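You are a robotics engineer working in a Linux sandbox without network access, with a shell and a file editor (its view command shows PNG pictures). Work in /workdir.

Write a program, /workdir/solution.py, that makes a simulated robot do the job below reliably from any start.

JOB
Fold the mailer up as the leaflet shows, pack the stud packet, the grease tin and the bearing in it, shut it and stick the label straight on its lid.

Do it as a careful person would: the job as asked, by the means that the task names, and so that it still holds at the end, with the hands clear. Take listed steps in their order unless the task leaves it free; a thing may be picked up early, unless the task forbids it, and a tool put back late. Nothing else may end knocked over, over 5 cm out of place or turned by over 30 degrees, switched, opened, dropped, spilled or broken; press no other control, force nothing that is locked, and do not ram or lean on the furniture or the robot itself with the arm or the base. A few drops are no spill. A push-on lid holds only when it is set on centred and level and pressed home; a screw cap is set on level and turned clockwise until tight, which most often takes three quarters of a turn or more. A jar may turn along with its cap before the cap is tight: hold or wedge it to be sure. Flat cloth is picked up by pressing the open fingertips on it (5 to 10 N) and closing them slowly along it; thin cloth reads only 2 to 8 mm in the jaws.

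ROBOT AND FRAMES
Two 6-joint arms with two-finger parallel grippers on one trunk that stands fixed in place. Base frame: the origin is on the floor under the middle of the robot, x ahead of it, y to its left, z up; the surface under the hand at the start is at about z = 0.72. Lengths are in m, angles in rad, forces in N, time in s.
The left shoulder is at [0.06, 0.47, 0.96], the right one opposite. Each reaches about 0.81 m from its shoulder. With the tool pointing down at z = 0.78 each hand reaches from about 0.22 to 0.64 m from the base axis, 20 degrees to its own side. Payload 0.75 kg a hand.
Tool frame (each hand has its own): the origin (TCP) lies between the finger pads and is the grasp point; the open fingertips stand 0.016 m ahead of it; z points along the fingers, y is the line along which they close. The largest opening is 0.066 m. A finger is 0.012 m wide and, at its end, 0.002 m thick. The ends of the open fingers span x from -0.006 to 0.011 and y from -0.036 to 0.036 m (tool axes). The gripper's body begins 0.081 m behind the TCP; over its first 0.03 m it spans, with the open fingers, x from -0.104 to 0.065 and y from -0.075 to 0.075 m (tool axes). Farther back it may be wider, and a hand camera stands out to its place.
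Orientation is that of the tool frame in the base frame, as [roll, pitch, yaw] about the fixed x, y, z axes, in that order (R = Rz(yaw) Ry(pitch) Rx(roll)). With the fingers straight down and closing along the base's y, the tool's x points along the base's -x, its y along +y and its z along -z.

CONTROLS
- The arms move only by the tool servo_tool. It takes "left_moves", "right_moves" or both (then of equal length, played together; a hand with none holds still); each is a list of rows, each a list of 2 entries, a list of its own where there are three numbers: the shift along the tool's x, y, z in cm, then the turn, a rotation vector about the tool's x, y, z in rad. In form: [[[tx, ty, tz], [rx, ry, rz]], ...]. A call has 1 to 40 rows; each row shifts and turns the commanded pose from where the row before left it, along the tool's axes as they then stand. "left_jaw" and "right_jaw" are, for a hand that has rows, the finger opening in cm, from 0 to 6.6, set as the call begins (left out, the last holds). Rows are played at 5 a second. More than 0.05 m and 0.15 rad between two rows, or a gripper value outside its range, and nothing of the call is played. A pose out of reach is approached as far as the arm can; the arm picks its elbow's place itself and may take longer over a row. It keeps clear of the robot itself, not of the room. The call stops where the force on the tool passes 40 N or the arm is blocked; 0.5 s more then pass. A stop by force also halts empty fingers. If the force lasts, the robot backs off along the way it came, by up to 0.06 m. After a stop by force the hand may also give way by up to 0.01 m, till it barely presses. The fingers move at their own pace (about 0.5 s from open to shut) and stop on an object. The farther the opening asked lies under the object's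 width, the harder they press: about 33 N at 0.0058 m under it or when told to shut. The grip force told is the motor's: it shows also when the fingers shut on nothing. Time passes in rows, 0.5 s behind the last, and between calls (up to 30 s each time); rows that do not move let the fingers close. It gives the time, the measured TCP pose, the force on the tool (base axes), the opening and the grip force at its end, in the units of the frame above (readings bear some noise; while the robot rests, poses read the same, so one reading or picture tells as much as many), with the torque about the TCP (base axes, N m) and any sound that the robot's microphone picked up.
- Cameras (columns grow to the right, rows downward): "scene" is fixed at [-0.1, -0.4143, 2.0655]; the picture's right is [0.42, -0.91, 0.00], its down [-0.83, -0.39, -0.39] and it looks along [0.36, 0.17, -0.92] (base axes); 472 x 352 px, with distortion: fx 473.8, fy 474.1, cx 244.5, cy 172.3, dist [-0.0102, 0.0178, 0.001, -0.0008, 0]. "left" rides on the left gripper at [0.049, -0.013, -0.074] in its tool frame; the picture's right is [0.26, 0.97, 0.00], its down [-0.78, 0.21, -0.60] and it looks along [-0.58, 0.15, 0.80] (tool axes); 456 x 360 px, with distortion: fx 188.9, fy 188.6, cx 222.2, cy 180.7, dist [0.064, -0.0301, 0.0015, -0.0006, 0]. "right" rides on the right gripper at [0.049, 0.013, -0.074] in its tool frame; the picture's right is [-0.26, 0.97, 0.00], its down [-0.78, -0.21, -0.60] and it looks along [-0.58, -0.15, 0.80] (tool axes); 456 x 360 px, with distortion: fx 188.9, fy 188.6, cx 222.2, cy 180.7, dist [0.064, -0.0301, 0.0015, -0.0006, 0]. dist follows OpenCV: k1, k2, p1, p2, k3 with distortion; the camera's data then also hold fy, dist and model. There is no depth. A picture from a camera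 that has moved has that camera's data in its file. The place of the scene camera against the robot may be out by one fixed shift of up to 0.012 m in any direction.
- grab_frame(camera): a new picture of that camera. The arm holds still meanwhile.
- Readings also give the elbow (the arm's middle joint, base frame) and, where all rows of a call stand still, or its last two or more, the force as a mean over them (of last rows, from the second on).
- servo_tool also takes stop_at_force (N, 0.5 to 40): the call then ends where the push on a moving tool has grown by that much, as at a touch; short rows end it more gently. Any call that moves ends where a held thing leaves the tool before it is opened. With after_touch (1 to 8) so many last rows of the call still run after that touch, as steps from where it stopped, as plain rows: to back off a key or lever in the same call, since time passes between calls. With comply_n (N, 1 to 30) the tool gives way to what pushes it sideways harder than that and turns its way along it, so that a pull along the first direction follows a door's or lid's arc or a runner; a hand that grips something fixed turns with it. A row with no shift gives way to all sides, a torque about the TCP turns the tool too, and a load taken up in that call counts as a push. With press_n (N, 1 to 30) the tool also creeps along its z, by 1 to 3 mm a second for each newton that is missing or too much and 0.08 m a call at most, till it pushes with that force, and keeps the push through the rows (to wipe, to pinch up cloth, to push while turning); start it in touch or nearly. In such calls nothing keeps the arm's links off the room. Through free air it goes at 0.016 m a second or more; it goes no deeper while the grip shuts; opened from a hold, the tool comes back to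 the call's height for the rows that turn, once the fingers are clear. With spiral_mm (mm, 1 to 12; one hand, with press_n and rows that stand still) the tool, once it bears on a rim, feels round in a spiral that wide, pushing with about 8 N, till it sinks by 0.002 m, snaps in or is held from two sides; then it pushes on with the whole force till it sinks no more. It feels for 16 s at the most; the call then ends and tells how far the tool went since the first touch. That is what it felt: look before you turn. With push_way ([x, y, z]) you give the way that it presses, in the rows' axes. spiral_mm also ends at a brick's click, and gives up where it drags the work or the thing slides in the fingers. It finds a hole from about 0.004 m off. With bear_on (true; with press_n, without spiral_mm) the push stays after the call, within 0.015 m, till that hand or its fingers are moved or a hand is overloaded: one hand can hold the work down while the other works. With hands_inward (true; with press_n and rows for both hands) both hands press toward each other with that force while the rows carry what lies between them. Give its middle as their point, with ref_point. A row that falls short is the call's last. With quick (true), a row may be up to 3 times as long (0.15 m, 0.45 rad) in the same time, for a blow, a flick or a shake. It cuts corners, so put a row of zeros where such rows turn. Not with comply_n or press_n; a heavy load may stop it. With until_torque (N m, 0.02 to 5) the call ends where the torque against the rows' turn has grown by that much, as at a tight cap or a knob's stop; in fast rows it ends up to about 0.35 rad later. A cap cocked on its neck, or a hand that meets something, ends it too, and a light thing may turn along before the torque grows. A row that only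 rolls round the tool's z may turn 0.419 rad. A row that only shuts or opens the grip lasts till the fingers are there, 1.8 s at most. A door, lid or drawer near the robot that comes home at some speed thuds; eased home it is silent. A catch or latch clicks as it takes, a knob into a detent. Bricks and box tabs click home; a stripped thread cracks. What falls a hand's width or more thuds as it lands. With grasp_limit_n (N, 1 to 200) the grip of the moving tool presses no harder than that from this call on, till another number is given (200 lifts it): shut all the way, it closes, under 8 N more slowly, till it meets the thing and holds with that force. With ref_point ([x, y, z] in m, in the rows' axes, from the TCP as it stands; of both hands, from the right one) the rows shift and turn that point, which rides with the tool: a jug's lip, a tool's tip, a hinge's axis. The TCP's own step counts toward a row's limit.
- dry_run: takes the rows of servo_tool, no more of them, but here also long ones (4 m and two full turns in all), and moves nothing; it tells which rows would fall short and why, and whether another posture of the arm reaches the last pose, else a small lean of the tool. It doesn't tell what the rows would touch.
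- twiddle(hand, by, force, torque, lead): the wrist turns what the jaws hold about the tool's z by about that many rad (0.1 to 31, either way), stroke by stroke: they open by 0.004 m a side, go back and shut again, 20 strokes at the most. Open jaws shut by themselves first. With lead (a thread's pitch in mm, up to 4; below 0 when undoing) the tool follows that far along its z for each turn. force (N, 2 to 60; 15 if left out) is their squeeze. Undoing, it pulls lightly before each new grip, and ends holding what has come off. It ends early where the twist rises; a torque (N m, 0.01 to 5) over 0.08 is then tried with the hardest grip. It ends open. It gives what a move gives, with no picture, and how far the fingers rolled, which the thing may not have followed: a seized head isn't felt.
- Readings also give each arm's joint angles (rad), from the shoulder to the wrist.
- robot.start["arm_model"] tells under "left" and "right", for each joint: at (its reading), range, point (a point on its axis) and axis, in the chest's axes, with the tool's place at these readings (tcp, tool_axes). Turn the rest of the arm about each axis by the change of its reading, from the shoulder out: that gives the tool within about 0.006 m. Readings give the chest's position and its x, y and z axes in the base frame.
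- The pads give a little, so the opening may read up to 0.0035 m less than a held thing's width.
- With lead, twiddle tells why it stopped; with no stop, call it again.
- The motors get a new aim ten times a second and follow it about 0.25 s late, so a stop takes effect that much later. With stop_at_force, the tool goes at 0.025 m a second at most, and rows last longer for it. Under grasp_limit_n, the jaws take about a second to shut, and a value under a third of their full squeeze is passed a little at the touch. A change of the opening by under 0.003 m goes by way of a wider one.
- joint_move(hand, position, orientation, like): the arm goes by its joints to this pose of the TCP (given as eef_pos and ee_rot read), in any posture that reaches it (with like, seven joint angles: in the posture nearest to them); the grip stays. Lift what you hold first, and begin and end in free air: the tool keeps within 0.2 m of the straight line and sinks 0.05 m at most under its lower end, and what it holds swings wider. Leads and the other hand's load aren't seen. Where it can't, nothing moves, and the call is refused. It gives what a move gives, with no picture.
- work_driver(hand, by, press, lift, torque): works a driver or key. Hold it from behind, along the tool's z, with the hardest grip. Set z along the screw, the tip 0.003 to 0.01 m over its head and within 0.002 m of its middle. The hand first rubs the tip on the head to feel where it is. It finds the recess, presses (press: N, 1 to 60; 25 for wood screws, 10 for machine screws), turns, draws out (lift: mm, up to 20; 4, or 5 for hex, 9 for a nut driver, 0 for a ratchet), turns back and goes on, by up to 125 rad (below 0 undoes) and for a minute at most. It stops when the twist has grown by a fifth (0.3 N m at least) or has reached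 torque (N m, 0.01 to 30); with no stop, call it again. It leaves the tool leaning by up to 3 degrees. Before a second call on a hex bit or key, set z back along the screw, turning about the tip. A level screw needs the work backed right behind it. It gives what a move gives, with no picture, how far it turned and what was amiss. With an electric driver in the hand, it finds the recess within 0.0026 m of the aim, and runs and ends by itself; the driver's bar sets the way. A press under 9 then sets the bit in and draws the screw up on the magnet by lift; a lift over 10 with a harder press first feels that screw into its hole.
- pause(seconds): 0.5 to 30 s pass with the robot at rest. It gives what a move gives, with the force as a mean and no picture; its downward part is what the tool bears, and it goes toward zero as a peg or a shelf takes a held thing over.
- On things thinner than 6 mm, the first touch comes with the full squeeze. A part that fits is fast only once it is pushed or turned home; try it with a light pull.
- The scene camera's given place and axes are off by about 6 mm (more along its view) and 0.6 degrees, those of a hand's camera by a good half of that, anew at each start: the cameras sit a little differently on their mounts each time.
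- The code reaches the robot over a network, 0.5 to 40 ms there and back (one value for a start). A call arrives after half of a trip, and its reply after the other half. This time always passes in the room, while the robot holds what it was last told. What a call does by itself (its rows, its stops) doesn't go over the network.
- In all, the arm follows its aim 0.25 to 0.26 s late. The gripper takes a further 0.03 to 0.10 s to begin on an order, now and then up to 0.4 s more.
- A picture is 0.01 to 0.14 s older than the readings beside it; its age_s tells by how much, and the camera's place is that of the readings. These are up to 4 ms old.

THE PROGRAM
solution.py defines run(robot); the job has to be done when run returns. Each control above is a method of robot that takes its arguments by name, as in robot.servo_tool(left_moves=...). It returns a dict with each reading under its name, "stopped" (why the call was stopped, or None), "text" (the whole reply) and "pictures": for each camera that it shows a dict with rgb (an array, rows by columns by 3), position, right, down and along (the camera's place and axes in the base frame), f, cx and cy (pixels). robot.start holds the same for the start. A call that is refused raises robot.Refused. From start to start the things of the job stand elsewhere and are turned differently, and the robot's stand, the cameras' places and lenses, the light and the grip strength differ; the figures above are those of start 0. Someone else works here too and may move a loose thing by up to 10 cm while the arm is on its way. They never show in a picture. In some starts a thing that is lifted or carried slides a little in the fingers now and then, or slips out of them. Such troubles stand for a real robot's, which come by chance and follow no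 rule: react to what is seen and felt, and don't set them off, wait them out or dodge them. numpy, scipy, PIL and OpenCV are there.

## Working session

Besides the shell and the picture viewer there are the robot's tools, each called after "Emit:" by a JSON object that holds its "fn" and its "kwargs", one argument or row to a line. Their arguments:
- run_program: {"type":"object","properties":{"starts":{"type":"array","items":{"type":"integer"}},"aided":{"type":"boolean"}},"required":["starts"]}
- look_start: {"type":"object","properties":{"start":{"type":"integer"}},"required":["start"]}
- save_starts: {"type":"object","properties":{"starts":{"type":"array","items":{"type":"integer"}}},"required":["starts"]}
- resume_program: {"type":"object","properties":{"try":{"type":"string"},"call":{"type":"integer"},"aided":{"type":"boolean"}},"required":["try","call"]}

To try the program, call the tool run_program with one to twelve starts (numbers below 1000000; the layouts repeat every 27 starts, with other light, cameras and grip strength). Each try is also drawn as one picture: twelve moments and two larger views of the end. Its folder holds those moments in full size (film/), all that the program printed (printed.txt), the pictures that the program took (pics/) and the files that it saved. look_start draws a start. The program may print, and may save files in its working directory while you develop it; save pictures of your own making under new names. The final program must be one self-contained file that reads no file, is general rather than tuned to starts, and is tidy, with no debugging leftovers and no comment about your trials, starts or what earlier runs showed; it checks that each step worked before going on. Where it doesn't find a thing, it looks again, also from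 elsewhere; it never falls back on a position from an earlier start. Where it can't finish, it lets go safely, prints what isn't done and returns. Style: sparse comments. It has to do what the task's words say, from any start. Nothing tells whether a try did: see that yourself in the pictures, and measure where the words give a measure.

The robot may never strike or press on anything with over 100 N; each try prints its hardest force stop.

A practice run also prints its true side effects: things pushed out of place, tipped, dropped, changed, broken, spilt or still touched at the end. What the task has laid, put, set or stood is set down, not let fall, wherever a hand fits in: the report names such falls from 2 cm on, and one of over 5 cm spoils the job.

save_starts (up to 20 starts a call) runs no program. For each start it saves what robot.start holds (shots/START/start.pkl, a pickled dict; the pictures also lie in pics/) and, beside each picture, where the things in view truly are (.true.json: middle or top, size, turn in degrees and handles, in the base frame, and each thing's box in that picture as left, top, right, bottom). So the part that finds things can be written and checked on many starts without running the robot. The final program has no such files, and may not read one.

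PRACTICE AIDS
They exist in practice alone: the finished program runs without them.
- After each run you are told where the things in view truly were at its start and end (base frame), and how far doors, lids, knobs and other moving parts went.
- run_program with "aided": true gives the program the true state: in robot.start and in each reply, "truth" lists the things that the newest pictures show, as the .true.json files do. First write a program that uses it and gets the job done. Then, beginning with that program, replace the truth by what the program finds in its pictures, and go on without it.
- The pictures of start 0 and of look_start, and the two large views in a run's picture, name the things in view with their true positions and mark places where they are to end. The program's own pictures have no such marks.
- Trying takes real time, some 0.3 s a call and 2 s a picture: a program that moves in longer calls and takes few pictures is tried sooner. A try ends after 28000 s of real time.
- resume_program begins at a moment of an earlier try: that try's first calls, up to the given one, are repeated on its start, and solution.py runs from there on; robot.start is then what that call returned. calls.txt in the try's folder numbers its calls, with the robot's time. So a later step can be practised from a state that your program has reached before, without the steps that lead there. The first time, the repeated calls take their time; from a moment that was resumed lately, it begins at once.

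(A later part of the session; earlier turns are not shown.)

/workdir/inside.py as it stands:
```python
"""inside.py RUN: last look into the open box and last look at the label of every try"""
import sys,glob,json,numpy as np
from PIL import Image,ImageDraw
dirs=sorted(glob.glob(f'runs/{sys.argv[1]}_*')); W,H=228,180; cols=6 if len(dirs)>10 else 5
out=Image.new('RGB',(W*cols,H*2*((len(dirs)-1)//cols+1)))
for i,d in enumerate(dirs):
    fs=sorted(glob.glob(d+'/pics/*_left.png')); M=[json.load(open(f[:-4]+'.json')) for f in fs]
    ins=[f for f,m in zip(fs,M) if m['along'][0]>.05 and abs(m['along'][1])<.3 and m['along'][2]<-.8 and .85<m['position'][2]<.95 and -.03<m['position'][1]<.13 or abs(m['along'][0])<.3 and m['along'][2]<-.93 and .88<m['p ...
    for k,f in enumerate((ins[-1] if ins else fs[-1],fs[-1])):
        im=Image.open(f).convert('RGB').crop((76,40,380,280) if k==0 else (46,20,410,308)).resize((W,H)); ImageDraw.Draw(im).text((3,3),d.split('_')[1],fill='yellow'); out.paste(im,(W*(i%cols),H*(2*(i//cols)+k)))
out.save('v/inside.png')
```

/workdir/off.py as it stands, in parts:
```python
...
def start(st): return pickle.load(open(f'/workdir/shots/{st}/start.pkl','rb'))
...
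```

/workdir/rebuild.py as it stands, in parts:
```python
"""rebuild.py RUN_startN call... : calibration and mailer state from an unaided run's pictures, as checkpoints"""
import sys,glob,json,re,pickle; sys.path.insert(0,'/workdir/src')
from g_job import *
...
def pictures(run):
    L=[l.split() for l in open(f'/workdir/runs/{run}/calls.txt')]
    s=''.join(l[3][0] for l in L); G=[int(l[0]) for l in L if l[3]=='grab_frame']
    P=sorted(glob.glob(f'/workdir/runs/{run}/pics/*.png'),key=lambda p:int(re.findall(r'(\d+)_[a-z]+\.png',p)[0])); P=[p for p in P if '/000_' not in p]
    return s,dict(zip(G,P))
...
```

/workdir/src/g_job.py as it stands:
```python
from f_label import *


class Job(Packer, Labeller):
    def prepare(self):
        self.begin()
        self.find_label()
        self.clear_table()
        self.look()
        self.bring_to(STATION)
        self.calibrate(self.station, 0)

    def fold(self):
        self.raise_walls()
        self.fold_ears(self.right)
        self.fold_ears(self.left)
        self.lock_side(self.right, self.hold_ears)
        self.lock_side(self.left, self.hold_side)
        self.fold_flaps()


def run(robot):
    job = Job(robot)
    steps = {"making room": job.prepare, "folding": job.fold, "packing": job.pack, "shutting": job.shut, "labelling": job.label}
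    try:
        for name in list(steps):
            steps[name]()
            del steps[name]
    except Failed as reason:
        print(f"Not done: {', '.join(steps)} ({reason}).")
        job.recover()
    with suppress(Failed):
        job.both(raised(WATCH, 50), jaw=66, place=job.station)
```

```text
truly, parts that move: mailer right back ear turns from 90 (shut) to 0 (open) degrees: 0 at the start, -5.1 to 161.3 on the way, 89.5 at the end; mailer left lid wing turns from 90 (shut) to 0 (open) degrees: 0 at the start, -16.2 to 172 on the way, 95 at the end; mailer right wall top turns from 90 (shut) to 0 (open) degrees: -0 at the start, -0.8 to 98.4 on the way, 89 at the end; mailer right inner wall turns from 90 (shut) to 0 (open) degrees: -0 at the start, -0 to 105.2 on the way, 90.4 at the end; mailer left back ear turns from 90 (shut) to 0 (open) degrees: 0 at the start, -5.1 to 163.4 on the way, 89.5 at the end; mailer right outer wall turns from 90 (shut) to 0 (open) degrees: -0 at the start, -2.7 to 90.5 on the way, 89.5 at the end; mailer right lid wing turns from 90 (shut) to 0 (open) degrees: 0 at the start, -9.7 to 172 on the way, 94.7 at the end; mailer left wall top turns from 90 (shut) to 0 (open) degrees: -0 at the start, -0.7 to 91.6 on the way, 88.9 at the end

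start 136: the program ran to its end; ended at 1332 s after 723 calls; force stops 0; side effects: none; picture: runs/121_start136/film.png
truly, at the start (base frame, m): mailer middle [0.423, -0.119, 0.721], turned 144.0 degrees; stud packet middle [0.329, 0.122, 0.728], turned 27.0 degrees; mailer inside top [0.421, -0.122, 0.723], turned 144.0 degrees; grease tin middle [0.534, 0.143, 0.728], turned 141.0 degrees; bearing middle [0.527, 0.051, 0.728], turned 105.0 degrees; label middle [0.251, -0.434, 0.795], turned -124.0 degrees; leaflet middle [0.553, -0.529, 0.863], turned -87.0 degrees; mailer left lid wing middle [0.409, -0.309, 0.721], turned to 0.0 degrees (shut 90.0, open 0.0); mailer left back ear middle [0.463, -0.247, 0.721], turned to 0.0 degrees (shut 90.0, open 0.0); mailer right front ear middle [0.383, 0.01, 0.721], turned to -0.0 degrees (shut 90.0, open 0.0); mailer right inner wall middle [0.272, -0.01, 0.721], turned to -0.0 degrees (shut 90.0, open 0.0); mailer right wall top middle [0.299, -0.029, 0.721], turned to -0.0 degrees (shut 90.0, open 0.0); label feeder middle [0.289, -0.459, 0.757], turned -124.0 degrees; mailer right outer wall middle [0.327, -0.049, 0.721], turned to -0.0 degrees (shut 90.0, open 0.0); mailer lid middle [0.328, -0.251, 0.721], turned to -0.0 degrees (shut 90.0, open 0.0); mailer left wall top middle [0.547, -0.208, 0.721], turned to -0.0 degrees (shut 90.0, open 0.0)
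truly, at the end (base frame, m): label middle [0.344, 0.037, 0.782], turned 92.0 degrees; mailer right wall top middle [0.345, -0.03, 0.782], turned to 91.3 degrees (shut 90.0, open 0.0); mailer left wall top middle [0.342, 0.141, 0.782], turned to 91.4 degrees (shut 90.0, open 0.0); mailer right outer wall middle [0.345, -0.033, 0.752], turned to 89.5 degrees (shut 90.0, open 0.0); mailer right lid wing middle [0.346, -0.02, 0.758], turned to 94.8 degrees (shut 90.0, open 0.0); mailer right inner wall middle [0.345, -0.026, 0.753], turned to 88.1 degrees (shut 90.0, open 0.0); mailer left lid wing middle [0.344, 0.131, 0.758], turned to 93.4 degrees (shut 90.0, open 0.0); mailer left inner wall middle [0.342, 0.137, 0.753], turned to 87.9 degrees (shut 90.0, open 0.0); mailer lid middle [0.344, 0.055, 0.78], turned to 91.5 degrees (shut 90.0, open 0.0); mailer back wall middle [0.394, 0.056, 0.752], turned to 91.1 degrees (shut 90.0, open 0.0); mailer tuck flap middle [0.295, 0.054, 0.751], turned to 88.0 degrees (shut 90.0, open 0.0); mailer front wall middle [0.292, 0.054, 0.752], turned to 89.0 degrees (shut 90.0, open 0.0); spacer bush middle [0.308, 0.5, 0.731], turned -90.0 degrees; punch plate middle [0.208, 0.51, 0.746], turned -90.0 degrees; spacer bush middle [0.308, 0.57, 0.731], turned -90.0 degrees; label feeder middle [0.289, -0.46, 0.757], turned -124.0 degrees
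truly, parts that move: mailer left lid wing turns from 90 (shut) to 0 (open) degrees: 0 at the start, -15.9 to 172 on the way, 93.4 at the end; mailer left back ear turns from 90 (shut) to 0 (open) degrees: 0 at the start, -4 to 164.1 on the way, 89.5 at the end; mailer right front ear turns from 90 (shut) to 0 (open) degrees: -0 at the start, -12 to 172 on the way, 89.5 at the end; mailer right inner wall turns from 90 (shut) to 0 (open) degrees: -0 at the start, -0 to 106.1 on the way, 88.1 at the end; mailer right wall top turns from 90 (shut) to 0 (open) degrees: -0 at the start, -0.5 to 97.6 on the way, 91.3 at the end; mailer right outer wall turns from 90 (shut) to 0 (open) degrees: -0 at the start, -3.5 to 90.4 on the way, 89.5 at the end; mailer lid turns from 90 (shut) to 0 (open) degrees: -0 at the start, -2.8 to 91.5 on the way, 91.5 at the end; mailer left wall top turns from 90 (shut) to 0 (open) degrees: -0 at the start, -0.2 to 96.9 on the way, 91.4 at the end

start 137: the program ran to its end; ended at 1190 s after 630 calls; force stops 0; side effects: none; picture: runs/121_start137/film.png
truly, at the start (base frame, m): mailer middle [0.304, -0.015, 0.721], turned -96.0 degrees; stud packet middle [0.252, 0.296, 0.728], turned -146.0 degrees; mailer inside top [0.308, -0.015, 0.723], turned -96.0 degrees; grease tin middle [0.475, 0.259, 0.728], turned -122.0 degrees; bearing middle [0.42, 0.137, 0.728], turned 145.0 degrees; label middle [0.411, -0.496, 0.795], turned -84.0 degrees; mailer left inner wall middle [0.324, 0.17, 0.721], turned to -0.0 degrees (shut 90.0, open 0.0); mailer left wall top middle [0.321, 0.137, 0.721], turned to -0.0 degrees (shut 90.0, open 0.0); mailer left outer wall middle [0.317, 0.103, 0.721], turned to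 -0.0 degrees (shut 90.0, open 0.0); mailer left back ear middle [0.396, 0.083, 0.721], turned to 0.0 degrees (shut 90.0, open 0.0); mailer left front ear middle [0.236, 0.1, 0.721], turned to -0.0 degrees (shut 90.0, open 0.0); mailer left lid wing middle [0.476, 0.066, 0.721], turned to 0.0 degrees (shut 90.0, open 0.0); mailer right outer wall middle [0.291, -0.133, 0.721], turned to -0.0 degrees (shut 90.0, open 0.0); mailer right wall top middle [0.288, -0.167, 0.721], turned to -0.0 degrees (shut 90.0, open 0.0); mailer right back ear middle [0.373, -0.131, 0.721], turned to 0.0 degrees (shut 90.0, open 0.0); staking punch middle [0.443, 0.436, 0.757], turned -90.0 degrees
truly, at the end (base frame, m): label middle [0.347, 0.035, 0.782], turned -85.0 degrees; mailer right wall top middle [0.352, -0.029, 0.782], turned to 94.4 degrees (shut 90.0, open 0.0); mailer left wall top middle [0.338, 0.141, 0.783], turned to 90.4 degrees (shut 90.0, open 0.0); mailer right outer wall middle [0.352, -0.032, 0.752], turned to 89.6 degrees (shut 90.0, open 0.0); mailer right lid wing middle [0.353, -0.019, 0.758], turned to 94.8 degrees (shut 90.0, open 0.0); mailer right inner wall middle [0.352, -0.025, 0.752], turned to 84.9 degrees (shut 90.0, open 0.0); mailer left lid wing middle [0.34, 0.131, 0.758], turned to 94.5 degrees (shut 90.0, open 0.0); mailer left inner wall middle [0.338, 0.137, 0.753], turned to 89.0 degrees (shut 90.0, open 0.0); mailer lid middle [0.346, 0.056, 0.78], turned to 91.7 degrees (shut 90.0, open 0.0); mailer back wall middle [0.396, 0.06, 0.752], turned to 90.9 degrees (shut 90.0, open 0.0); mailer tuck flap middle [0.296, 0.052, 0.751], turned to 87.8 degrees (shut 90.0, open 0.0); mailer front wall middle [0.293, 0.052, 0.752], turned to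 88.5 degrees (shut 90.0, open 0.0); spacer bush middle [0.358, 0.5, 0.731], turned -90.0 degrees; punch plate middle [0.258, 0.51, 0.746], turned -90.0 degrees; spacer bush middle [0.358, 0.57, 0.731], turned -90.0 degrees; label feeder middle [0.456, -0.491, 0.757], turned -84.0 degrees
truly, parts that move: mailer left inner wall turns from 90 (shut) to 0 (open) degrees: -0 at the start, -0 to 111.1 on the way, 89 at the end; mailer left wall top turns from 90 (shut) to 0 (open) degrees: -0 at the start, -1.3 to 92.9 on the way, 90.4 at the end; mailer left outer wall turns from 90 (shut) to 0 (open) degrees: -0 at the start, -0.2 to 90.6 on the way, 89.5 at the end; mailer left back ear turns from 90 (shut) to 0 (open) degrees: 0 at the start, -5.1 to 164.3 on the way, 89.5 at the end; mailer left front ear turns from 90 (shut) to 0 (open) degrees: -0 at the start, -10.4 to 172 on the way, 89.4 at the end; mailer left lid wing turns from 90 (shut) to 0 (open) degrees: 0 at the start, -16.6 to 172 on the way, 94.5 at the end; mailer right outer wall turns from 90 (shut) to 0 (open) degrees: -0 at the start, -2.2 to 90.4 on the way, 89.6 at the end; mailer right wall top turns from 90 (shut) to 0 (open) degrees: -0 at the start, -0.5 to 98.4 on the way, 94.4 at the end

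start 138: the program ran to its end; ended at 1386 s after 772 calls; force stops 0; side effects: none; picture: runs/121_start138/film.png
truly, at the start (base frame, m): mailer middle [0.33, -0.152, 0.721], turned -88.0 degrees; stud packet middle [0.259, 0.191, 0.728], turned -110.0 degrees; mailer inside top [0.334, -0.152, 0.723], turned -88.0 degrees; grease tin middle [0.545, 0.089, 0.728], turned 156.0 degrees; bearing middle [0.472, 0.043, 0.728], turned 2.0 degrees; label middle [0.25, -0.481, 0.795], turned -111.0 degrees; mailer left inner wall middle [0.325, 0.034, 0.721], turned to -0.0 degrees (shut 90.0, open 0.0); mailer left wall top middle [0.326, 0.001, 0.721], turned to -0.0 degrees (shut 90.0, open 0.0); leaflet middle [0.575, -0.486, 0.863], turned -101.0 degrees; mailer left outer wall middle [0.327, -0.033, 0.721], turned to -0.0 degrees (shut 90.0, open 0.0); mailer left back ear middle [0.408, -0.042, 0.721], turned to 0.0 degrees (shut 90.0, open 0.0); mailer left front ear middle [0.246, -0.047, 0.721], turned to -0.0 degrees (shut 90.0, open 0.0); mailer left lid wing middle [0.49, -0.048, 0.721], turned to 0.0 degrees (shut 90.0, open 0.0); label feeder middle [0.292, -0.498, 0.757], turned -111.0 degrees; mailer right inner wall middle [0.336, -0.338, 0.721], turned to -0.0 degrees (shut 90.0, open 0.0); mailer back wall middle [0.412, -0.149, 0.721], turned to -0.0 degrees (shut 90.0, open 0.0)
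truly, at the end (base frame, m): label middle [0.345, 0.033, 0.782], turned 94.0 degrees; mailer right wall top middle [0.349, -0.03, 0.783], turned to 86.2 degrees (shut 90.0, open 0.0); mailer left wall top middle [0.344, 0.14, 0.783], turned to 87.7 degrees (shut 90.0, open 0.0); mailer right outer wall middle [0.349, -0.034, 0.752], turned to 89.6 degrees (shut 90.0, open 0.0); mailer right lid wing middle [0.35, -0.02, 0.758], turned to 94.7 degrees (shut 90.0, open 0.0); mailer right inner wall middle [0.349, -0.027, 0.753], turned to 93.1 degrees (shut 90.0, open 0.0); mailer left lid wing middle [0.345, 0.13, 0.758], turned to 94.6 degrees (shut 90.0, open 0.0); mailer left inner wall middle [0.344, 0.136, 0.753], turned to 91.7 degrees (shut 90.0, open 0.0); mailer lid middle [0.347, 0.055, 0.78], turned to 91.4 degrees (shut 90.0, open 0.0); mailer back wall middle [0.397, 0.057, 0.752], turned to 91.2 degrees (shut 90.0, open 0.0); mailer tuck flap middle [0.298, 0.053, 0.751], turned to 88.1 degrees (shut 90.0, open 0.0); mailer front wall middle [0.294, 0.053, 0.752], turned to 88.7 degrees (shut 90.0, open 0.0); staking punch middle [0.443, 0.482, 0.757], turned -90.0 degrees; spacer bush middle [0.358, 0.5, 0.731], turned -90.0 degrees; punch plate middle [0.258, 0.51, 0.746], turned -90.0 degrees; spacer bush middle [0.358, 0.57, 0.731], turned -90.0 degrees
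truly, parts that move: mailer left inner wall turns from 90 (shut) to 0 (open) degrees: -0 at the start, -0 to 112.5 on the way, 91.7 at the end; mailer left wall top turns from 90 (shut) to 0 (open) degrees: -0 at the start, -0.5 to 90.3 on the way, 87.7 at the end; mailer left outer wall turns from 90 (shut) to 0 (open) degrees: -0 at the start, -0.1 to 90.7 on the way, 89.5 at the end; mailer left back ear turns from 90 (shut) to 0 (open) degrees: 0 at the start, -4.6 to 162 on the way, 89.5 at the end; mailer left front ear turns from 90 (shut) to 0 (open) degrees: -0 at the start, -11.1 to 172 on the way, 89.4 at the end; mailer left lid wing turns from 90 (shut) to 0 (open) degrees: 0 at the start, -16.8 to 172 on the way, 94.6 at the end; mailer right inner wall turns from 90 (shut) to 0 (open) degrees: -0 at the start, -0 to 110.1 on the way, 93.1 at the end; mailer back wall turns from 90 (shut) to 0 (open) degrees: -0 at the start, -0.1 to 91.3 on the way, 91.2 at the end

start 140: the program ran to its end; ended at 1233 s after 669 calls; force stops 0; side effects: none; picture: runs/121_start140/film.png
truly, at the start (base frame, m): mailer middle [0.392, -0.089, 0.721], turned -123.0 degrees; stud packet middle [0.583, -0.002, 0.728], turned 4.0 degrees; mailer inside top [0.395, -0.092, 0.723], turned -123.0 degrees; grease tin middle [0.401, 0.13, 0.728], turned -134.0 degrees; bearing middle [0.351, 0.267, 0.728], turned -124.0 degrees; label middle [0.344, -0.453, 0.795], turned -81.0 degrees; mailer left front ear middle [0.382, 0.045, 0.721], turned to -0.0 degrees (shut 90.0, open 0.0); mailer right back ear middle [0.402, -0.223, 0.721], turned to 0.0 degrees (shut 90.0, open 0.0); mailer right outer wall middle [0.328, -0.19, 0.721],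 turned to -0.0 degrees (shut 90.0, open 0.0); mailer left wall top middle [0.474, 0.04, 0.721], turned to -0.0 degrees (shut 90.0, open 0.0); mailer front wall middle [0.323, -0.045, 0.721], turned to 0.0 degrees (shut 90.0, open 0.0); mailer left outer wall middle [0.456, 0.011, 0.721], turned to -0.0 degrees (shut 90.0, open 0.0); mailer right wall top middle [0.31, -0.218, 0.721], turned to -0.0 degrees (shut 90.0, open 0.0); mailer left inner wall middle [0.492, 0.067, 0.721], turned to -0.0 degrees (shut 90.0, open 0.0); mailer right inner wall middle [0.292, -0.246, 0.721], turned to -0.0 degrees (shut 90.0, open 0.0); mailer back wall middle [0.461, -0.134, 0.721], turned to -0.0 degrees (shut 90.0, open 0.0)
truly, at the end (base frame, m): label middle [0.355, 0.035, 0.782], turned -85.0 degrees; mailer right wall top middle [0.359, -0.028, 0.782], turned to 90.5 degrees (shut 90.0, open 0.0); mailer left wall top middle [0.342, 0.141, 0.782], turned to 91.7 degrees (shut 90.0, open 0.0); mailer right outer wall middle [0.36, -0.032, 0.752], turned to 89.5 degrees (shut 90.0, open 0.0); mailer right lid wing middle [0.36, -0.018, 0.758], turned to 94.5 degrees (shut 90.0, open 0.0); mailer right inner wall middle [0.359, -0.025, 0.753], turned to 88.9 degrees (shut 90.0, open 0.0); mailer left outer wall middle [0.342, 0.144, 0.752], turned to 89.5 degrees (shut 90.0, open 0.0); mailer left lid wing middle [0.344, 0.131, 0.758], turned to 94.6 degrees (shut 90.0, open 0.0); mailer left inner wall middle [0.342, 0.137, 0.753], turned to 87.6 degrees (shut 90.0, open 0.0); mailer lid middle [0.351, 0.056, 0.78], turned to 91.4 degrees (shut 90.0, open 0.0); staking punch middle [0.443, 0.436, 0.757], turned -90.0 degrees; mailer back wall middle [0.401, 0.062,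 0.752], turned to 91.3 degrees (shut 90.0, open 0.0); mailer tuck flap middle [0.302, 0.051, 0.751], turned to 88.2 degrees (shut 90.0, open 0.0); mailer front wall middle [0.299, 0.051, 0.752], turned to 88.5 degrees (shut 90.0, open 0.0); staking punch middle [0.443, 0.482, 0.757], turned -90.0 degrees; spacer bush middle [0.358, 0.5, 0.731], turned -90.0 degrees
truly, parts that move: mailer left front ear turns from 90 (shut) to 0 (open) degrees: -0 at the start, -15.8 to 172 on the way, 89.4 at the end; mailer right back ear turns from 90 (shut) to 0 (open) degrees: 0 at the start, -4.7 to 160.9 on the way, 89.5 at the end; mailer right outer wall turns from 90 (shut) to 0 (open) degrees: -0 at the start, -3.6 to 90.5 on the way, 89.5 at the end; mailer left wall top turns from 90 (shut) to 0 (open) degrees: -0 at the start, -0.4 to 95 on the way, 91.7 at the end; mailer front wall turns from 90 (shut) to 0 (open) degrees: 0 at the start, 0 to 142.2 on the way, 88.5 at the end; mailer left outer wall turns from 90 (shut) to 0 (open) degrees: -0 at the start, -0.7 to 90.5 on the way, 89.5 at the end; mailer right wall top turns from 90 (shut) to 0 (open) degrees: -0 at the start, -0.5 to 96.4 on the way, 90.5 at the end; mailer left inner wall turns from 90 (shut) to 0 (open) degrees: -0 at the start, -0 to 111.2 on the way, 87.6 at the end

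start 142: the program ran to its end; ended at 1300 s after 701 calls; force stops 1, the hardest at 40 N; side effects: none; picture: runs/121_start142/film.png
truly, at the start (base frame, m): mailer middle [0.261, -0.042, 0.721], turned -78.0 degrees; stud packet middle [0.451, 0.242, 0.728], turned 135.0 degrees; mailer inside top [0.265, -0.041, 0.723], turned -78.0 degrees; grease tin middle [0.336, 0.195, 0.728], turned -89.0 degrees; bearing middle [0.57, 0.168, 0.728], turned -55.0 degrees; label middle [0.351, -0.337, 0.795], turned -102.0 degrees; mailer right back ear middle [0.362, -0.13, 0.721], turned to 0.0 degrees (shut 90.0, open 0.0); mailer right lid wing middle [0.441, -0.105, 0.721], turned to 0.0 degrees (shut 90.0, open 0.0); mailer right outer wall middle [0.286, -0.158, 0.721], turned to -0.0 degrees (shut 90.0, open 0.0); mailer right wall top middle [0.293, -0.192, 0.721], turned to -0.0 degrees (shut 90.0, open 0.0); mailer left lid wing middle [0.399, 0.089, 0.721], turned to 0.0 degrees (shut 90.0, open 0.0); mailer right inner wall middle [0.3, -0.224, 0.721], turned to -0.0 degrees (shut 90.0, open 0.0); mailer back wall middle [0.341, -0.025, 0.721], turned to -0.0 degrees (shut 90.0, open 0.0); mailer left back ear middle [0.317, 0.08, 0.721], turned to 0.0 degrees (shut 90.0, open 0.0); mailer lid middle [0.42, -0.008, 0.721], turned to -0.0 degrees (shut 90.0, open 0.0); label feeder middle [0.395, -0.347, 0.757], turned -102.0 degrees
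truly, at the end (base frame, m): label middle [0.346, 0.044, 0.782], turned -90.0 degrees; mailer right wall top middle [0.347, -0.02, 0.783], turned to 88.0 degrees (shut 90.0, open 0.0); mailer left wall top middle [0.345, 0.151, 0.782], turned to 91.1 degrees (shut 90.0, open 0.0); mailer right outer wall middle [0.347, -0.023, 0.752], turned to 89.5 degrees (shut 90.0, open 0.0); mailer right lid wing middle [0.348, -0.01, 0.758], turned to 93.4 degrees (shut 90.0, open 0.0); mailer right inner wall middle [0.347, -0.016, 0.753], turned to 91.3 degrees (shut 90.0, open 0.0); mailer left outer wall middle [0.345, 0.154, 0.752], turned to 89.5 degrees (shut 90.0, open 0.0); mailer left lid wing middle [0.346, 0.141, 0.758], turned to 93.9 degrees (shut 90.0, open 0.0); mailer left inner wall middle [0.345, 0.147, 0.753], turned to 88.2 degrees (shut 90.0, open 0.0); mailer lid middle [0.346, 0.066, 0.78], turned to 91.5 degrees (shut 90.0, open 0.0); mailer back wall middle [0.396, 0.066, 0.752], turned to 91.2 degrees (shut 90.0, open 0.0); mailer tuck flap middle [0.297, 0.065, 0.751], turned to 88.1 degrees (shut 90.0, open 0.0); mailer front wall middle [0.293, 0.065, 0.752], turned to 88.5 degrees (shut 90.0, open 0.0); staking punch middle [0.393, 0.486, 0.757], turned -90.0 degrees; label feeder middle [0.395, -0.346, 0.757], turned -103.0 degrees; staking punch middle [0.393, 0.532, 0.757], turned -90.0 degrees
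truly, parts that move: mailer right back ear turns from 90 (shut) to 0 (open) degrees: 0 at the start, -4.9 to 158 on the way, 89.5 at the end; mailer right lid wing turns from 90 (shut) to 0 (open) degrees: 0 at the start, -3.5 to 172 on the way, 93.4 at the end; mailer right outer wall turns from 90 (shut) to 0 (open) degrees: -0 at the start, -3.3 to 90.5 on the way, 89.5 at the end; mailer right wall top turns from 90 (shut) to 0 (open) degrees: -0 at the start, -0.6 to 96.6 on the way, 88 at the end; mailer left lid wing turns from 90 (shut) to 0 (open) degrees: 0 at the start, -15.5 to 172 on the way, 93.9 at the end; mailer right inner wall turns from 90 (shut) to 0 (open) degrees: -0 at the start, -0 to 117 on the way, 91.3 at the end; mailer back wall turns from 90 (shut) to 0 (open) degrees: -0 at the start, -0 to 91.3 on the way, 91.2 at the end; mailer left back ear turns from 90 (shut) to 0 (open) degrees: 0 at the start, -4.9 to 164.8 on the way, 89.5 at the end

start 143: the program ran to its end; ended at 1206 s after 642 calls; force stops 0; side effects: none; picture: runs/121_start143/film.png
truly, at the start (base frame, m): mailer middle [0.261, -0.126, 0.721], turned -96.0 degrees; stud packet middle [0.537, 0.092, 0.728], turned -168.0 degrees; mailer inside top [0.265, -0.127, 0.723], turned -96.0 degrees; grease tin middle [0.477, 0.227, 0.728], turned -127.0 degrees; bearing middle [0.232, 0.26, 0.728], turned 16.0 degrees; label middle [0.352, -0.443, 0.795], turned -72.0 degrees; mailer back wall middle [0.342, -0.135, 0.721], turned to -0.0 degrees (shut 90.0, open 0.0); mailer right back ear middle [0.329, -0.242, 0.721], turned to 0.0 degrees (shut 90.0, open 0.0); mailer lid middle [0.422, -0.144, 0.721], turned to -0.0 degrees (shut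 90.0, open 0.0); mailer right outer wall middle [0.248, -0.245, 0.721], turned to -0.0 degrees (shut 90.0, open 0.0); mailer left back ear middle [0.352, -0.028, 0.721], turned to 0.0 degrees (shut 90.0, open 0.0); mailer right lid wing middle [0.412, -0.242, 0.721], turned to 0.0 degrees (shut 90.0, open 0.0); mailer front wall middle [0.179, -0.118, 0.721], turned to -0.0 degrees (shut 90.0, open 0.0); mailer left outer wall middle [0.273, -0.008, 0.721], turned to -0.0 degrees (shut 90.0, open 0.0); mailer right wall top middle [0.244, -0.278, 0.721], turned to -0.0 degrees (shut 90.0, open 0.0); mailer left lid wing middle [0.433, -0.045, 0.721], turned to 0.0 degrees (shut 90.0, open 0.0)
truly, at the end (base frame, m): mailer middle [0.346, 0.051, 0.721], turned -89.0 degrees; label middle [0.347, 0.031, 0.782], turned -89.0 degrees; mailer right wall top middle [0.347, -0.034, 0.782], turned to 94.1 degrees (shut 90.0, open 0.0); mailer left wall top middle [0.344, 0.137, 0.783], turned to 89.6 degrees (shut 90.0, open 0.0); mailer right outer wall middle [0.347, -0.037, 0.752], turned to 89.6 degrees (shut 90.0, open 0.0); mailer right lid wing middle [0.348, -0.024, 0.758], turned to 94.8 degrees (shut 90.0, open 0.0); mailer right inner wall middle [0.347, -0.03, 0.752], turned to 85.2 degrees (shut 90.0, open 0.0); mailer left outer wall middle [0.344, 0.14, 0.752], turned to 89.5 degrees (shut 90.0, open 0.0); mailer left lid wing middle [0.346, 0.127, 0.758], turned to 93.5 degrees (shut 90.0, open 0.0); mailer left inner wall middle [0.344, 0.133, 0.753], turned to 89.7 degrees (shut 90.0, open 0.0); mailer lid middle [0.346, 0.051, 0.78], turned to 91.4 degrees (shut 90.0, open 0.0); mailer back wall middle [0.397, 0.052, 0.752], turned to 91.2 degrees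 (shut 90.0, open 0.0); mailer tuck flap middle [0.297, 0.051, 0.751], turned to 88.1 degrees (shut 90.0, open 0.0); mailer front wall middle [0.294, 0.05, 0.752], turned to 89.1 degrees (shut 90.0, open 0.0); staking punch middle [0.443, 0.482, 0.757], turned -90.0 degrees; spacer bush middle [0.358, 0.5, 0.731], turned -90.0 degrees
truly, parts that move: mailer back wall turns from 90 (shut) to 0 (open) degrees: -0 at the start, -0 to 91.3 on the way, 91.2 at the end; mailer right back ear turns from 90 (shut) to 0 (open) degrees: 0 at the start, -4.4 to 156.4 on the way, 89.5 at the end; mailer lid turns from 90 (shut) to 0 (open) degrees: -0 at the start, -3.1 to 91.4 on the way, 91.4 at the end; mailer right outer wall turns from 90 (shut) to 0 (open) degrees: -0 at the start, -2.1 to 90.4 on the way, 89.6 at the end; mailer left back ear turns from 90 (shut) to 0 (open) degrees: 0 at the start, -4.4 to 161.7 on the way, 89.5 at the end; mailer right lid wing turns from 90 (shut) to 0 (open) degrees: 0 at the start, -7.1 to 172 on the way, 94.8 at the end; mailer front wall turns from 90 (shut) to 0 (open) degrees: -0 at the start, -0 to 140.1 on the way, 89.1 at the end; mailer left outer wall turns from 90 (shut) to 0 (open) degrees: -0 at the start, -0.2 to 90.6 on the way, 89.5 at the end

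start 144: the program ran to its end; ended at 1215 s after 659 calls; force stops 0; side effects: none; picture: runs/121_start144/film.png
truly, at the start (base frame, m): mailer middle [0.283, -0.18, 0.721], turned -84.0 degrees; stud packet middle [0.425, 0.023, 0.728], turned -99.0 degrees; mailer inside top [0.287, -0.18, 0.723], turned -84.0 degrees; grease tin middle [0.339, 0.132, 0.728], turned 145.0 degrees; bearing middle [0.504, 0.061, 0.728], turned 37.0 degrees; label middle [0.357, -0.501, 0.795], turned -96.0 degrees; mailer right wall top middle [0.298, -0.332, 0.721], turned to -0.0 degrees (shut 90.0, open 0.0); mailer right inner wall middle [0.302, -0.365, 0.721], turned to -0.0 degrees (shut 90.0, open 0.0); mailer right outer wall middle [0.295, -0.298, 0.721], turned to -0.0 degrees (shut 90.0, open 0.0); mailer right back ear middle [0.374, -0.279, 0.721], turned to 0.0 degrees (shut 90.0, open 0.0); mailer right front ear middle [0.214, -0.295, 0.721], turned to -0.0 degrees (shut 90.0, open 0.0); label feeder middle [0.402, -0.505, 0.757], turned -96.0 degrees; mailer left inner wall middle [0.265, 0.005, 0.721], turned to -0.0 degrees (shut 90.0, open 0.0); mailer left wall top middle [0.268, -0.028, 0.721], turned to -0.0 degrees (shut 90.0, open 0.0); mailer left outer wall middle [0.272, -0.062, 0.721], turned to -0.0 degrees (shut 90.0, open 0.0); mailer right lid wing middle [0.455, -0.263, 0.721], turned to 0.0 degrees (shut 90.0, open 0.0)
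truly, at the end (base frame, m): label middle [0.349, 0.028, 0.782], turned -86.0 degrees; mailer right wall top middle [0.352, -0.037, 0.783], turned to 88.7 degrees (shut 90.0, open 0.0); staking punch middle [0.393, 0.336, 0.757], turned -90.0 degrees; mailer left wall top middle [0.339, 0.133, 0.782], turned to 90.9 degrees (shut 90.0, open 0.0); mailer right outer wall middle [0.352, -0.041, 0.752], turned to 89.5 degrees (shut 90.0, open 0.0); mailer right lid wing middle [0.353, -0.028, 0.758], turned to 93.2 degrees (shut 90.0, open 0.0); mailer right inner wall middle [0.352, -0.033, 0.753], turned to 90.7 degrees (shut 90.0, open 0.0); mailer left outer wall middle [0.339, 0.136, 0.752], turned to 89.5 degrees (shut 90.0, open 0.0); mailer left lid wing middle [0.341, 0.123, 0.758], turned to 94.5 degrees (shut 90.0, open 0.0); mailer left inner wall middle [0.339, 0.129, 0.753], turned to 88.4 degrees (shut 90.0, open 0.0); mailer lid middle [0.346, 0.048, 0.78], turned to 91.4 degrees (shut 90.0, open 0.0); mailer back wall middle [0.396, 0.052, 0.752], turned to 91.2 degrees (shut 90.0, open 0.0); spacer bush middle [0.308, 0.4, 0.731], turned -90.0 degrees; mailer tuck flap middle [0.297, 0.044, 0.751], turned to 88.1 degrees (shut 90.0, open 0.0); mailer front wall middle [0.294, 0.044, 0.752], turned to 88.9 degrees (shut 90.0, open 0.0); spacer bush middle [0.308, 0.47, 0.731], turned -90.0 degrees
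truly, parts that move: mailer right wall top turns from 90 (shut) to 0 (open) degrees: -0 at the start, -0.9 to 97.9 on the way, 88.7 at the end; mailer right inner wall turns from 90 (shut) to 0 (open) degrees: -0 at the start, -0 to 107.3 on the way, 90.7 at the end; mailer right outer wall turns from 90 (shut) to 0 (open) degrees: -0 at the start, -3.5 to 90.4 on the way, 89.5 at the end; mailer right back ear turns from 90 (shut) to 0 (open) degrees: 0 at the start, -4.6 to 154 on the way, 89.5 at the end; mailer right front ear turns from 90 (shut) to 0 (open) degrees: -0 at the start, -15.2 to 172 on the way, 89.5 at the end; mailer left inner wall turns from 90 (shut) to 0 (open) degrees: -0 at the start, -0 to 111.3 on the way, 88.4 at the end; mailer left wall top turns from 90 (shut) to 0 (open) degrees: -0 at the start, -0.3 to 93.9 on the way, 90.9 at the end; mailer left outer wall turns from 90 (shut) to 0 (open) degrees: -0 at the start, -0.6 to 90.7 on the way, 89.5 at the end

start 147: the program ran to its end; ended at 1217 s after 653 calls; force stops 0; side effects: none; picture: runs/121_start147/film.png
truly, at the start (base frame, m): mailer middle [0.308, -0.155, 0.721], turned -78.0 degrees; stud packet middle [0.469, 0.206, 0.728], turned -116.0 degrees; mailer inside top [0.312, -0.154, 0.723], turned -78.0 degrees; grease tin middle [0.351, 0.119, 0.728], turned -58.0 degrees; bearing middle [0.431, 0.095, 0.728], turned 130.0 degrees; label middle [0.362, -0.467, 0.795], turned -79.0 degrees; mailer left back ear middle [0.365, -0.033, 0.721], turned to 0.0 degrees (shut 90.0, open 0.0); mailer left inner wall middle [0.27, 0.027, 0.721], turned to -0.0 degrees (shut 90.0, open 0.0); mailer left wall top middle [0.277, -0.006, 0.721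], turned to -0.0 degrees (shut 90.0, open 0.0); mailer left outer wall middle [0.284, -0.039, 0.721], turned to -0.0 degrees (shut 90.0, open 0.0); mailer right outer wall middle [0.333, -0.272, 0.721], turned to -0.0 degrees (shut 90.0, open 0.0); mailer left lid wing middle [0.447, -0.025, 0.721], turned to 0.0 degrees (shut 90.0, open 0.0); mailer right wall top middle [0.34, -0.305, 0.721], turned to -0.0 degrees (shut 90.0, open 0.0); mailer right back ear middle [0.409, -0.244, 0.721], turned to 0.0 degrees (shut 90.0, open 0.0); mailer right inner wall middle [0.346, -0.337, 0.721], turned to -0.0 degrees (shut 90.0, open 0.0); mailer right front ear middle [0.251, -0.277, 0.721], turned to -0.0 degrees (shut 90.0, open 0.0)
truly, at the end (base frame, m): mailer middle [0.347, 0.05, 0.721], turned -83.0 degrees; label middle [0.35, 0.029, 0.782], turned -83.0 degrees; mailer right wall top middle [0.357, -0.034, 0.783], turned to 89.2 degrees (shut 90.0, open 0.0); mailer left wall top middle [0.337, 0.135, 0.783], turned to 89.6 degrees (shut 90.0, open 0.0); mailer right outer wall middle [0.358, -0.038, 0.752], turned to 89.5 degrees (shut 90.0, open 0.0); mailer right lid wing middle [0.358, -0.024, 0.758], turned to 94.9 degrees (shut 90.0, open 0.0); mailer right inner wall middle [0.357, -0.031, 0.753], turned to 90.1 degrees (shut 90.0, open 0.0); mailer left outer wall middle [0.337, 0.138, 0.752], turned to 89.5 degrees (shut 90.0, open 0.0); mailer left lid wing middle [0.34, 0.125, 0.758], turned to 95.1 degrees (shut 90.0, open 0.0); mailer left inner wall middle [0.337, 0.131, 0.753], turned to 89.8 degrees (shut 90.0, open 0.0); mailer lid middle [0.348, 0.05, 0.78], turned to 91.6 degrees (shut 90.0, open 0.0); mailer back wall middle [0.398,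 0.056, 0.752], turned to 91.0 degrees (shut 90.0, open 0.0); mailer tuck flap middle [0.299, 0.044, 0.751], turned to 87.9 degrees (shut 90.0, open 0.0); mailer front wall middle [0.296, 0.044, 0.752], turned to 89.0 degrees (shut 90.0, open 0.0); spacer bush middle [0.358, 0.5, 0.731], turned -90.0 degrees; punch plate middle [0.258, 0.51, 0.746], turned -90.0 degrees
truly, parts that move: mailer left back ear turns from 90 (shut) to 0 (open) degrees: 0 at the start, -5.1 to 163.4 on the way, 89.5 at the end; mailer left inner wall turns from 90 (shut) to 0 (open) degrees: -0 at the start, -0 to 109.4 on the way, 89.8 at the end; mailer left wall top turns from 90 (shut) to 0 (open) degrees: -0 at the start, -0.6 to 92.8 on the way, 89.6 at the end; mailer left outer wall turns from 90 (shut) to 0 (open) degrees: -0 at the start, -0.1 to 90.5 on the way, 89.5 at the end; mailer right outer wall turns from 90 (shut) to 0 (open) degrees: -0 at the start, -3.6 to 90.7 on the way, 89.5 at the end; mailer left lid wing turns from 90 (shut) to 0 (open) degrees: 0 at the start, -15.6 to 172 on the way, 95.1 at the end; mailer right wall top turns from 90 (shut) to 0 (open) degrees: -0 at the start, -0.7 to 98.1 on the way, 89.2 at the end; mailer right back ear turns from 90 (shut) to 0 (open) degrees: 0 at the start, -5.1 to 157 on the way, 89.5 at the end
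```

```bash
cd /workdir && python3 inside.py 121; cmp solution.py old/solution_120.py && echo same; cat runs/121_*/printed.txt | head; python3 - <<'EOF'
import sys,glob,json; sys.path.insert(0,'/workdir')
from rebuild import *
tiles=[]
for d in sorted(glob.glob('runs/121_start*')):
    s,P=pictures(d[5:]); J=[i+1 for i,c in enumerate(s) if c=='j'][2:]
    print(d[5:],len(s),'2nd calib at',s.rfind('ssgg'*8),'joint moves',J,'pauses',[i+1 for i,c in enumerate(s) if c=='p'],'dry',[m.start() for m in re.finditer('d+',s)])
    for a,b in zip(J[::2],J[1::2]):
        if b-a>1:
            ks=[k for k in P if k<a][-2:]+[k for k in P if k>b][:3]
            row=[cv2.putText(cv2.resize(cv2.imread(P[k]),(304,240)),f'{d[14:]} call {k} (rec {a})',(4,14),0,.45,(0,255,255)) for k in ks]
            tiles.append(np.hstack(row+[row[0]*0]*(5-len(row))))
cv2.imwrite('v/rec121.png',np.vstack(tiles))
EOF
```

```text
same
121_start124 670 2nd calib at 109 joint moves [593, 594] pauses [164, 209, 233, 239, 252, 258, 431, 451, 481, 506, 549, 589, 607] dry [619]
121_start132 747 2nd calib at 134 joint moves [59, 62, 530, 533, 635, 636] pauses [189, 234, 258, 264, 277, 283, 451, 471, 501, 563, 590, 631, 649] dry [661]
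121_start135 721 2nd calib at 107 joint moves [560, 563, 644, 645] pauses [162, 207, 231, 237, 250, 256, 442, 462, 492, 517, 591, 640, 658] dry [670]
121_start136 723 2nd calib at 169 joint moves [105, 108, 646, 647] pauses [223, 268, 292, 298, 311, 317, 496, 516, 546, 571, 598, 642, 660] dry [672]
121_start137 630 2nd calib at 101 joint moves [558, 559] pauses [153, 198, 222, 228, 241, 247, 412, 432, 462, 487, 514, 554, 572] dry [584]
121_start138 772 2nd calib at 114 joint moves [515, 518, 576, 579, 616, 619, 697, 698] pauses [169, 214, 238, 244, 257, 263, 430, 450, 486, 545, 652, 693, 711] dry [723]
121_start140 669 2nd calib at 131 joint moves [593, 594] pauses [186, 231, 255, 261, 274, 280, 446, 466, 496, 521, 548, 589, 607] dry [619]
121_start142 701 2nd calib at 145 joint moves [68, 71, 629, 630] pauses [200, 242, 266, 272, 285, 291, 464, 484, 514, 539, 582, 625, 643] dry [655]
121_start143 642 2nd calib at 108 joint moves [566, 567] pauses [161, 204, 228, 234, 247, 253, 420, 440, 470, 495, 522, 562, 580] dry [592]
121_start144 659 2nd calib at 101 joint moves [580, 581] pauses [155, 200, 224, 230, 243, 249, 415, 435, 465, 490, 533, 576, 594] dry [606]
121_start147 653 2nd calib at 109 joint moves [578, 579] pauses [164, 209, 233, 239, 252, 258, 428, 448, 478, 503, 530, 574, 592] dry [604]
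```

View /workdir/v/inside.png

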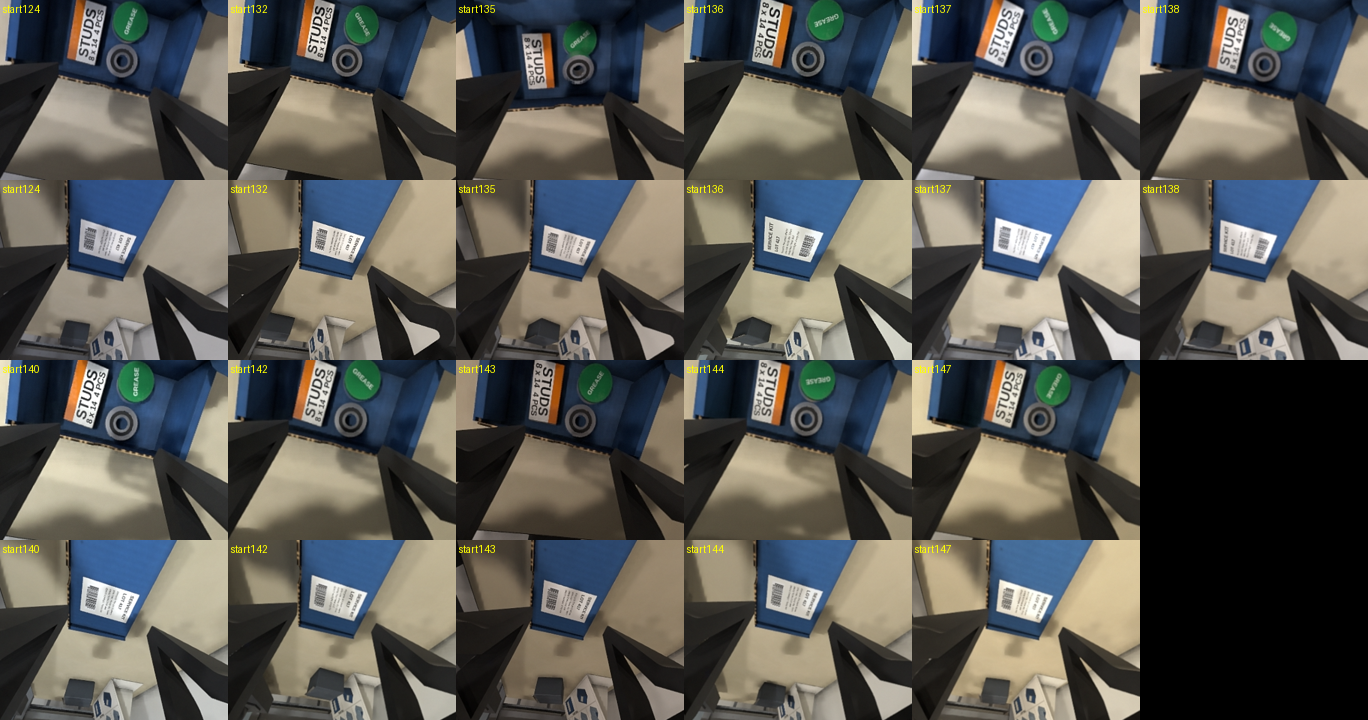

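View /workdir/v/rec121.png

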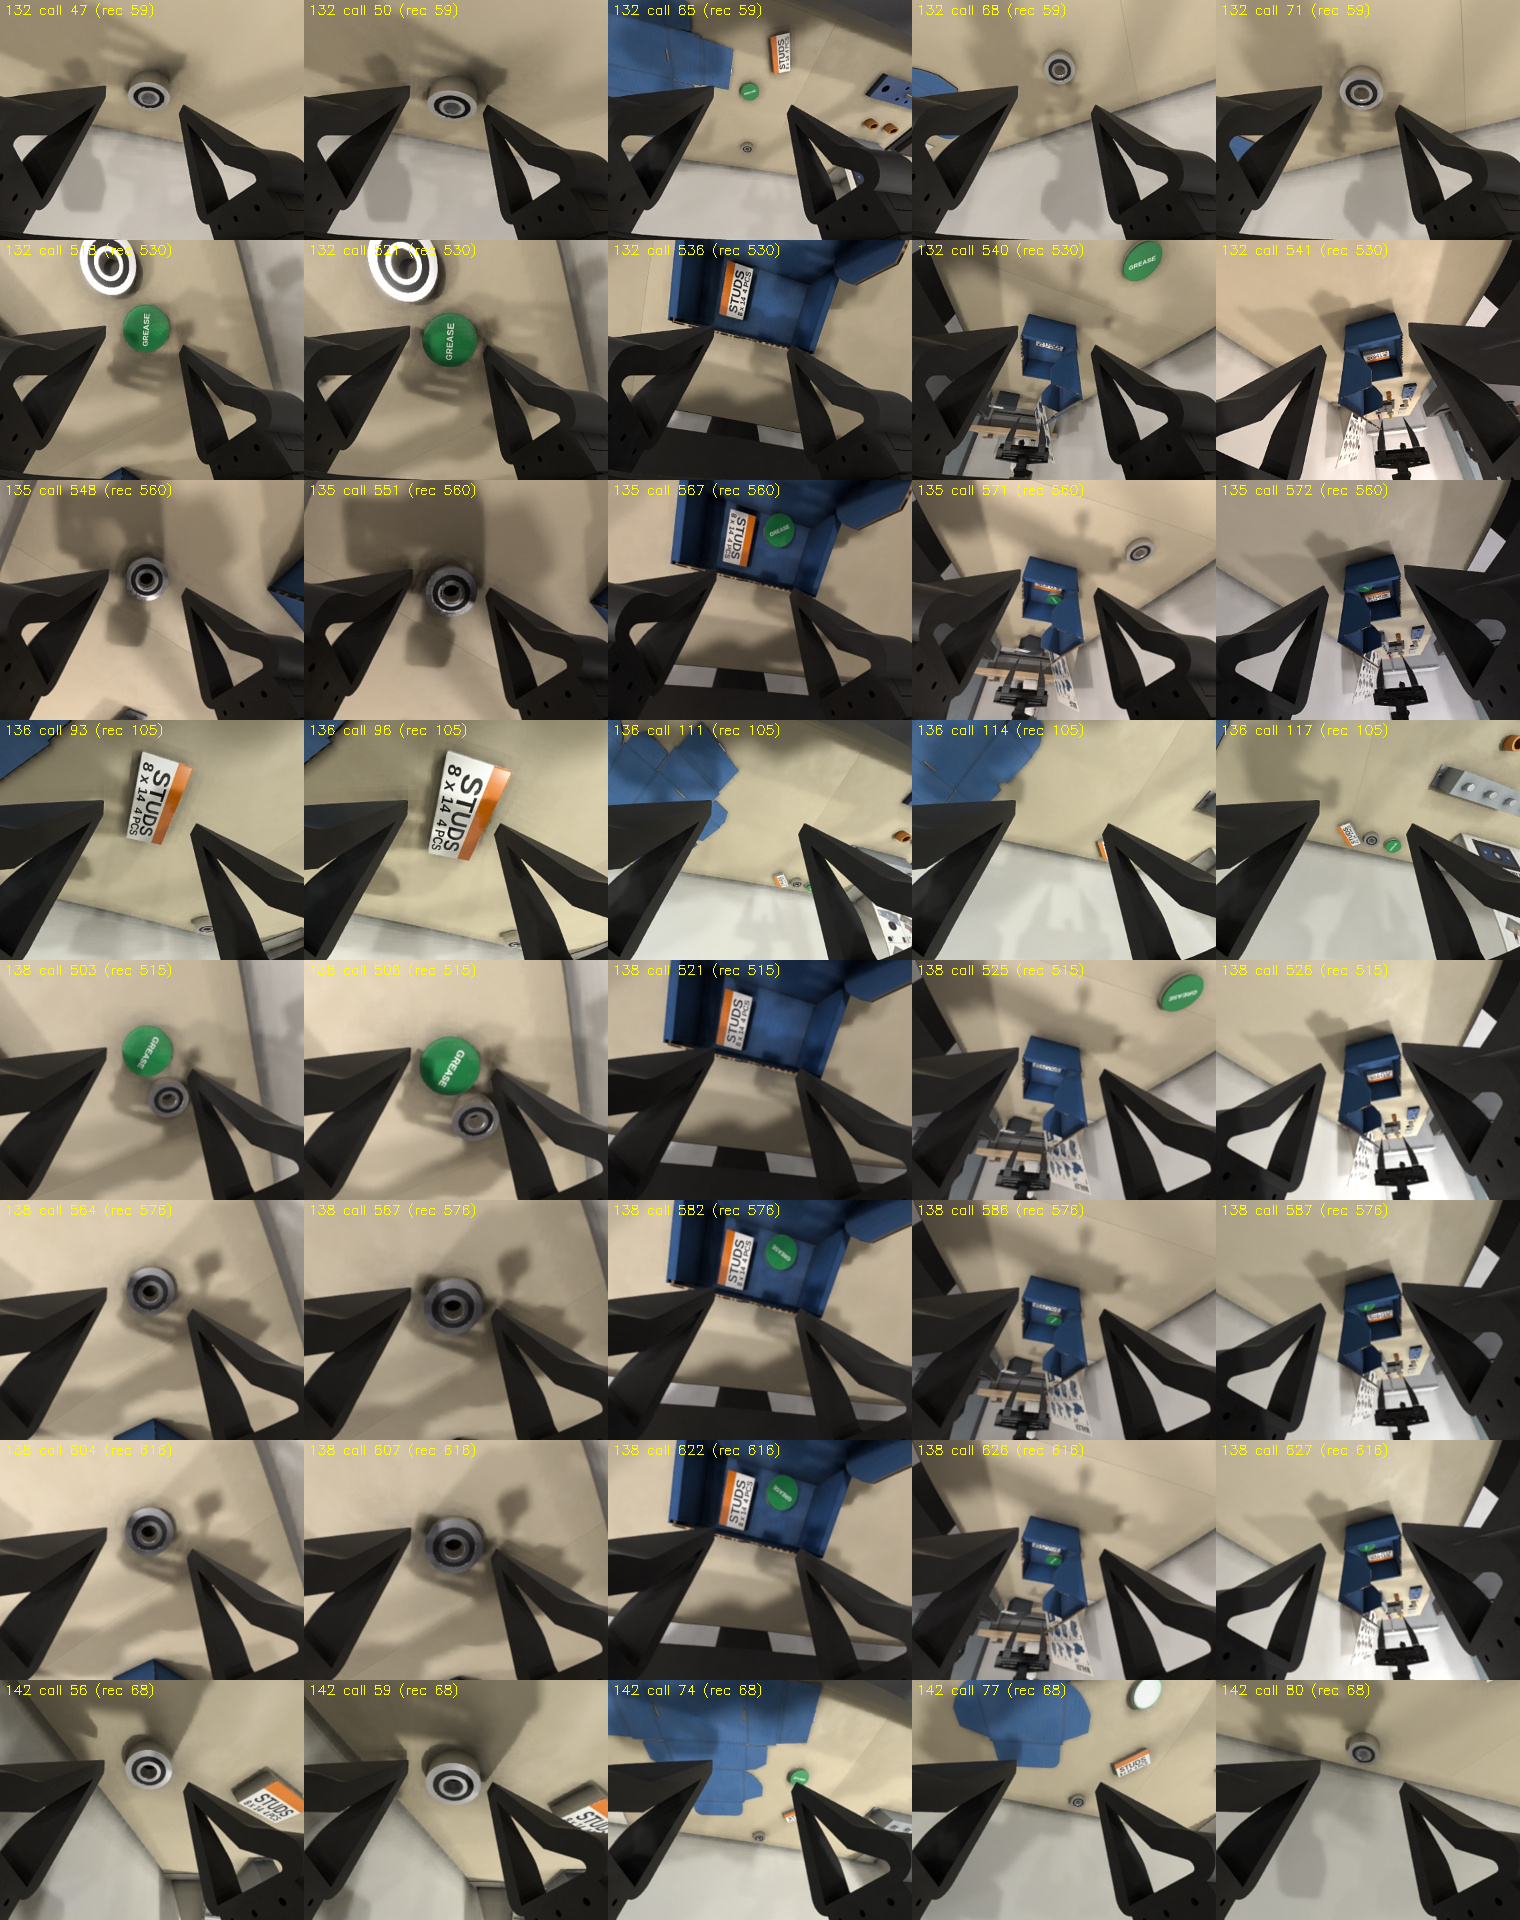

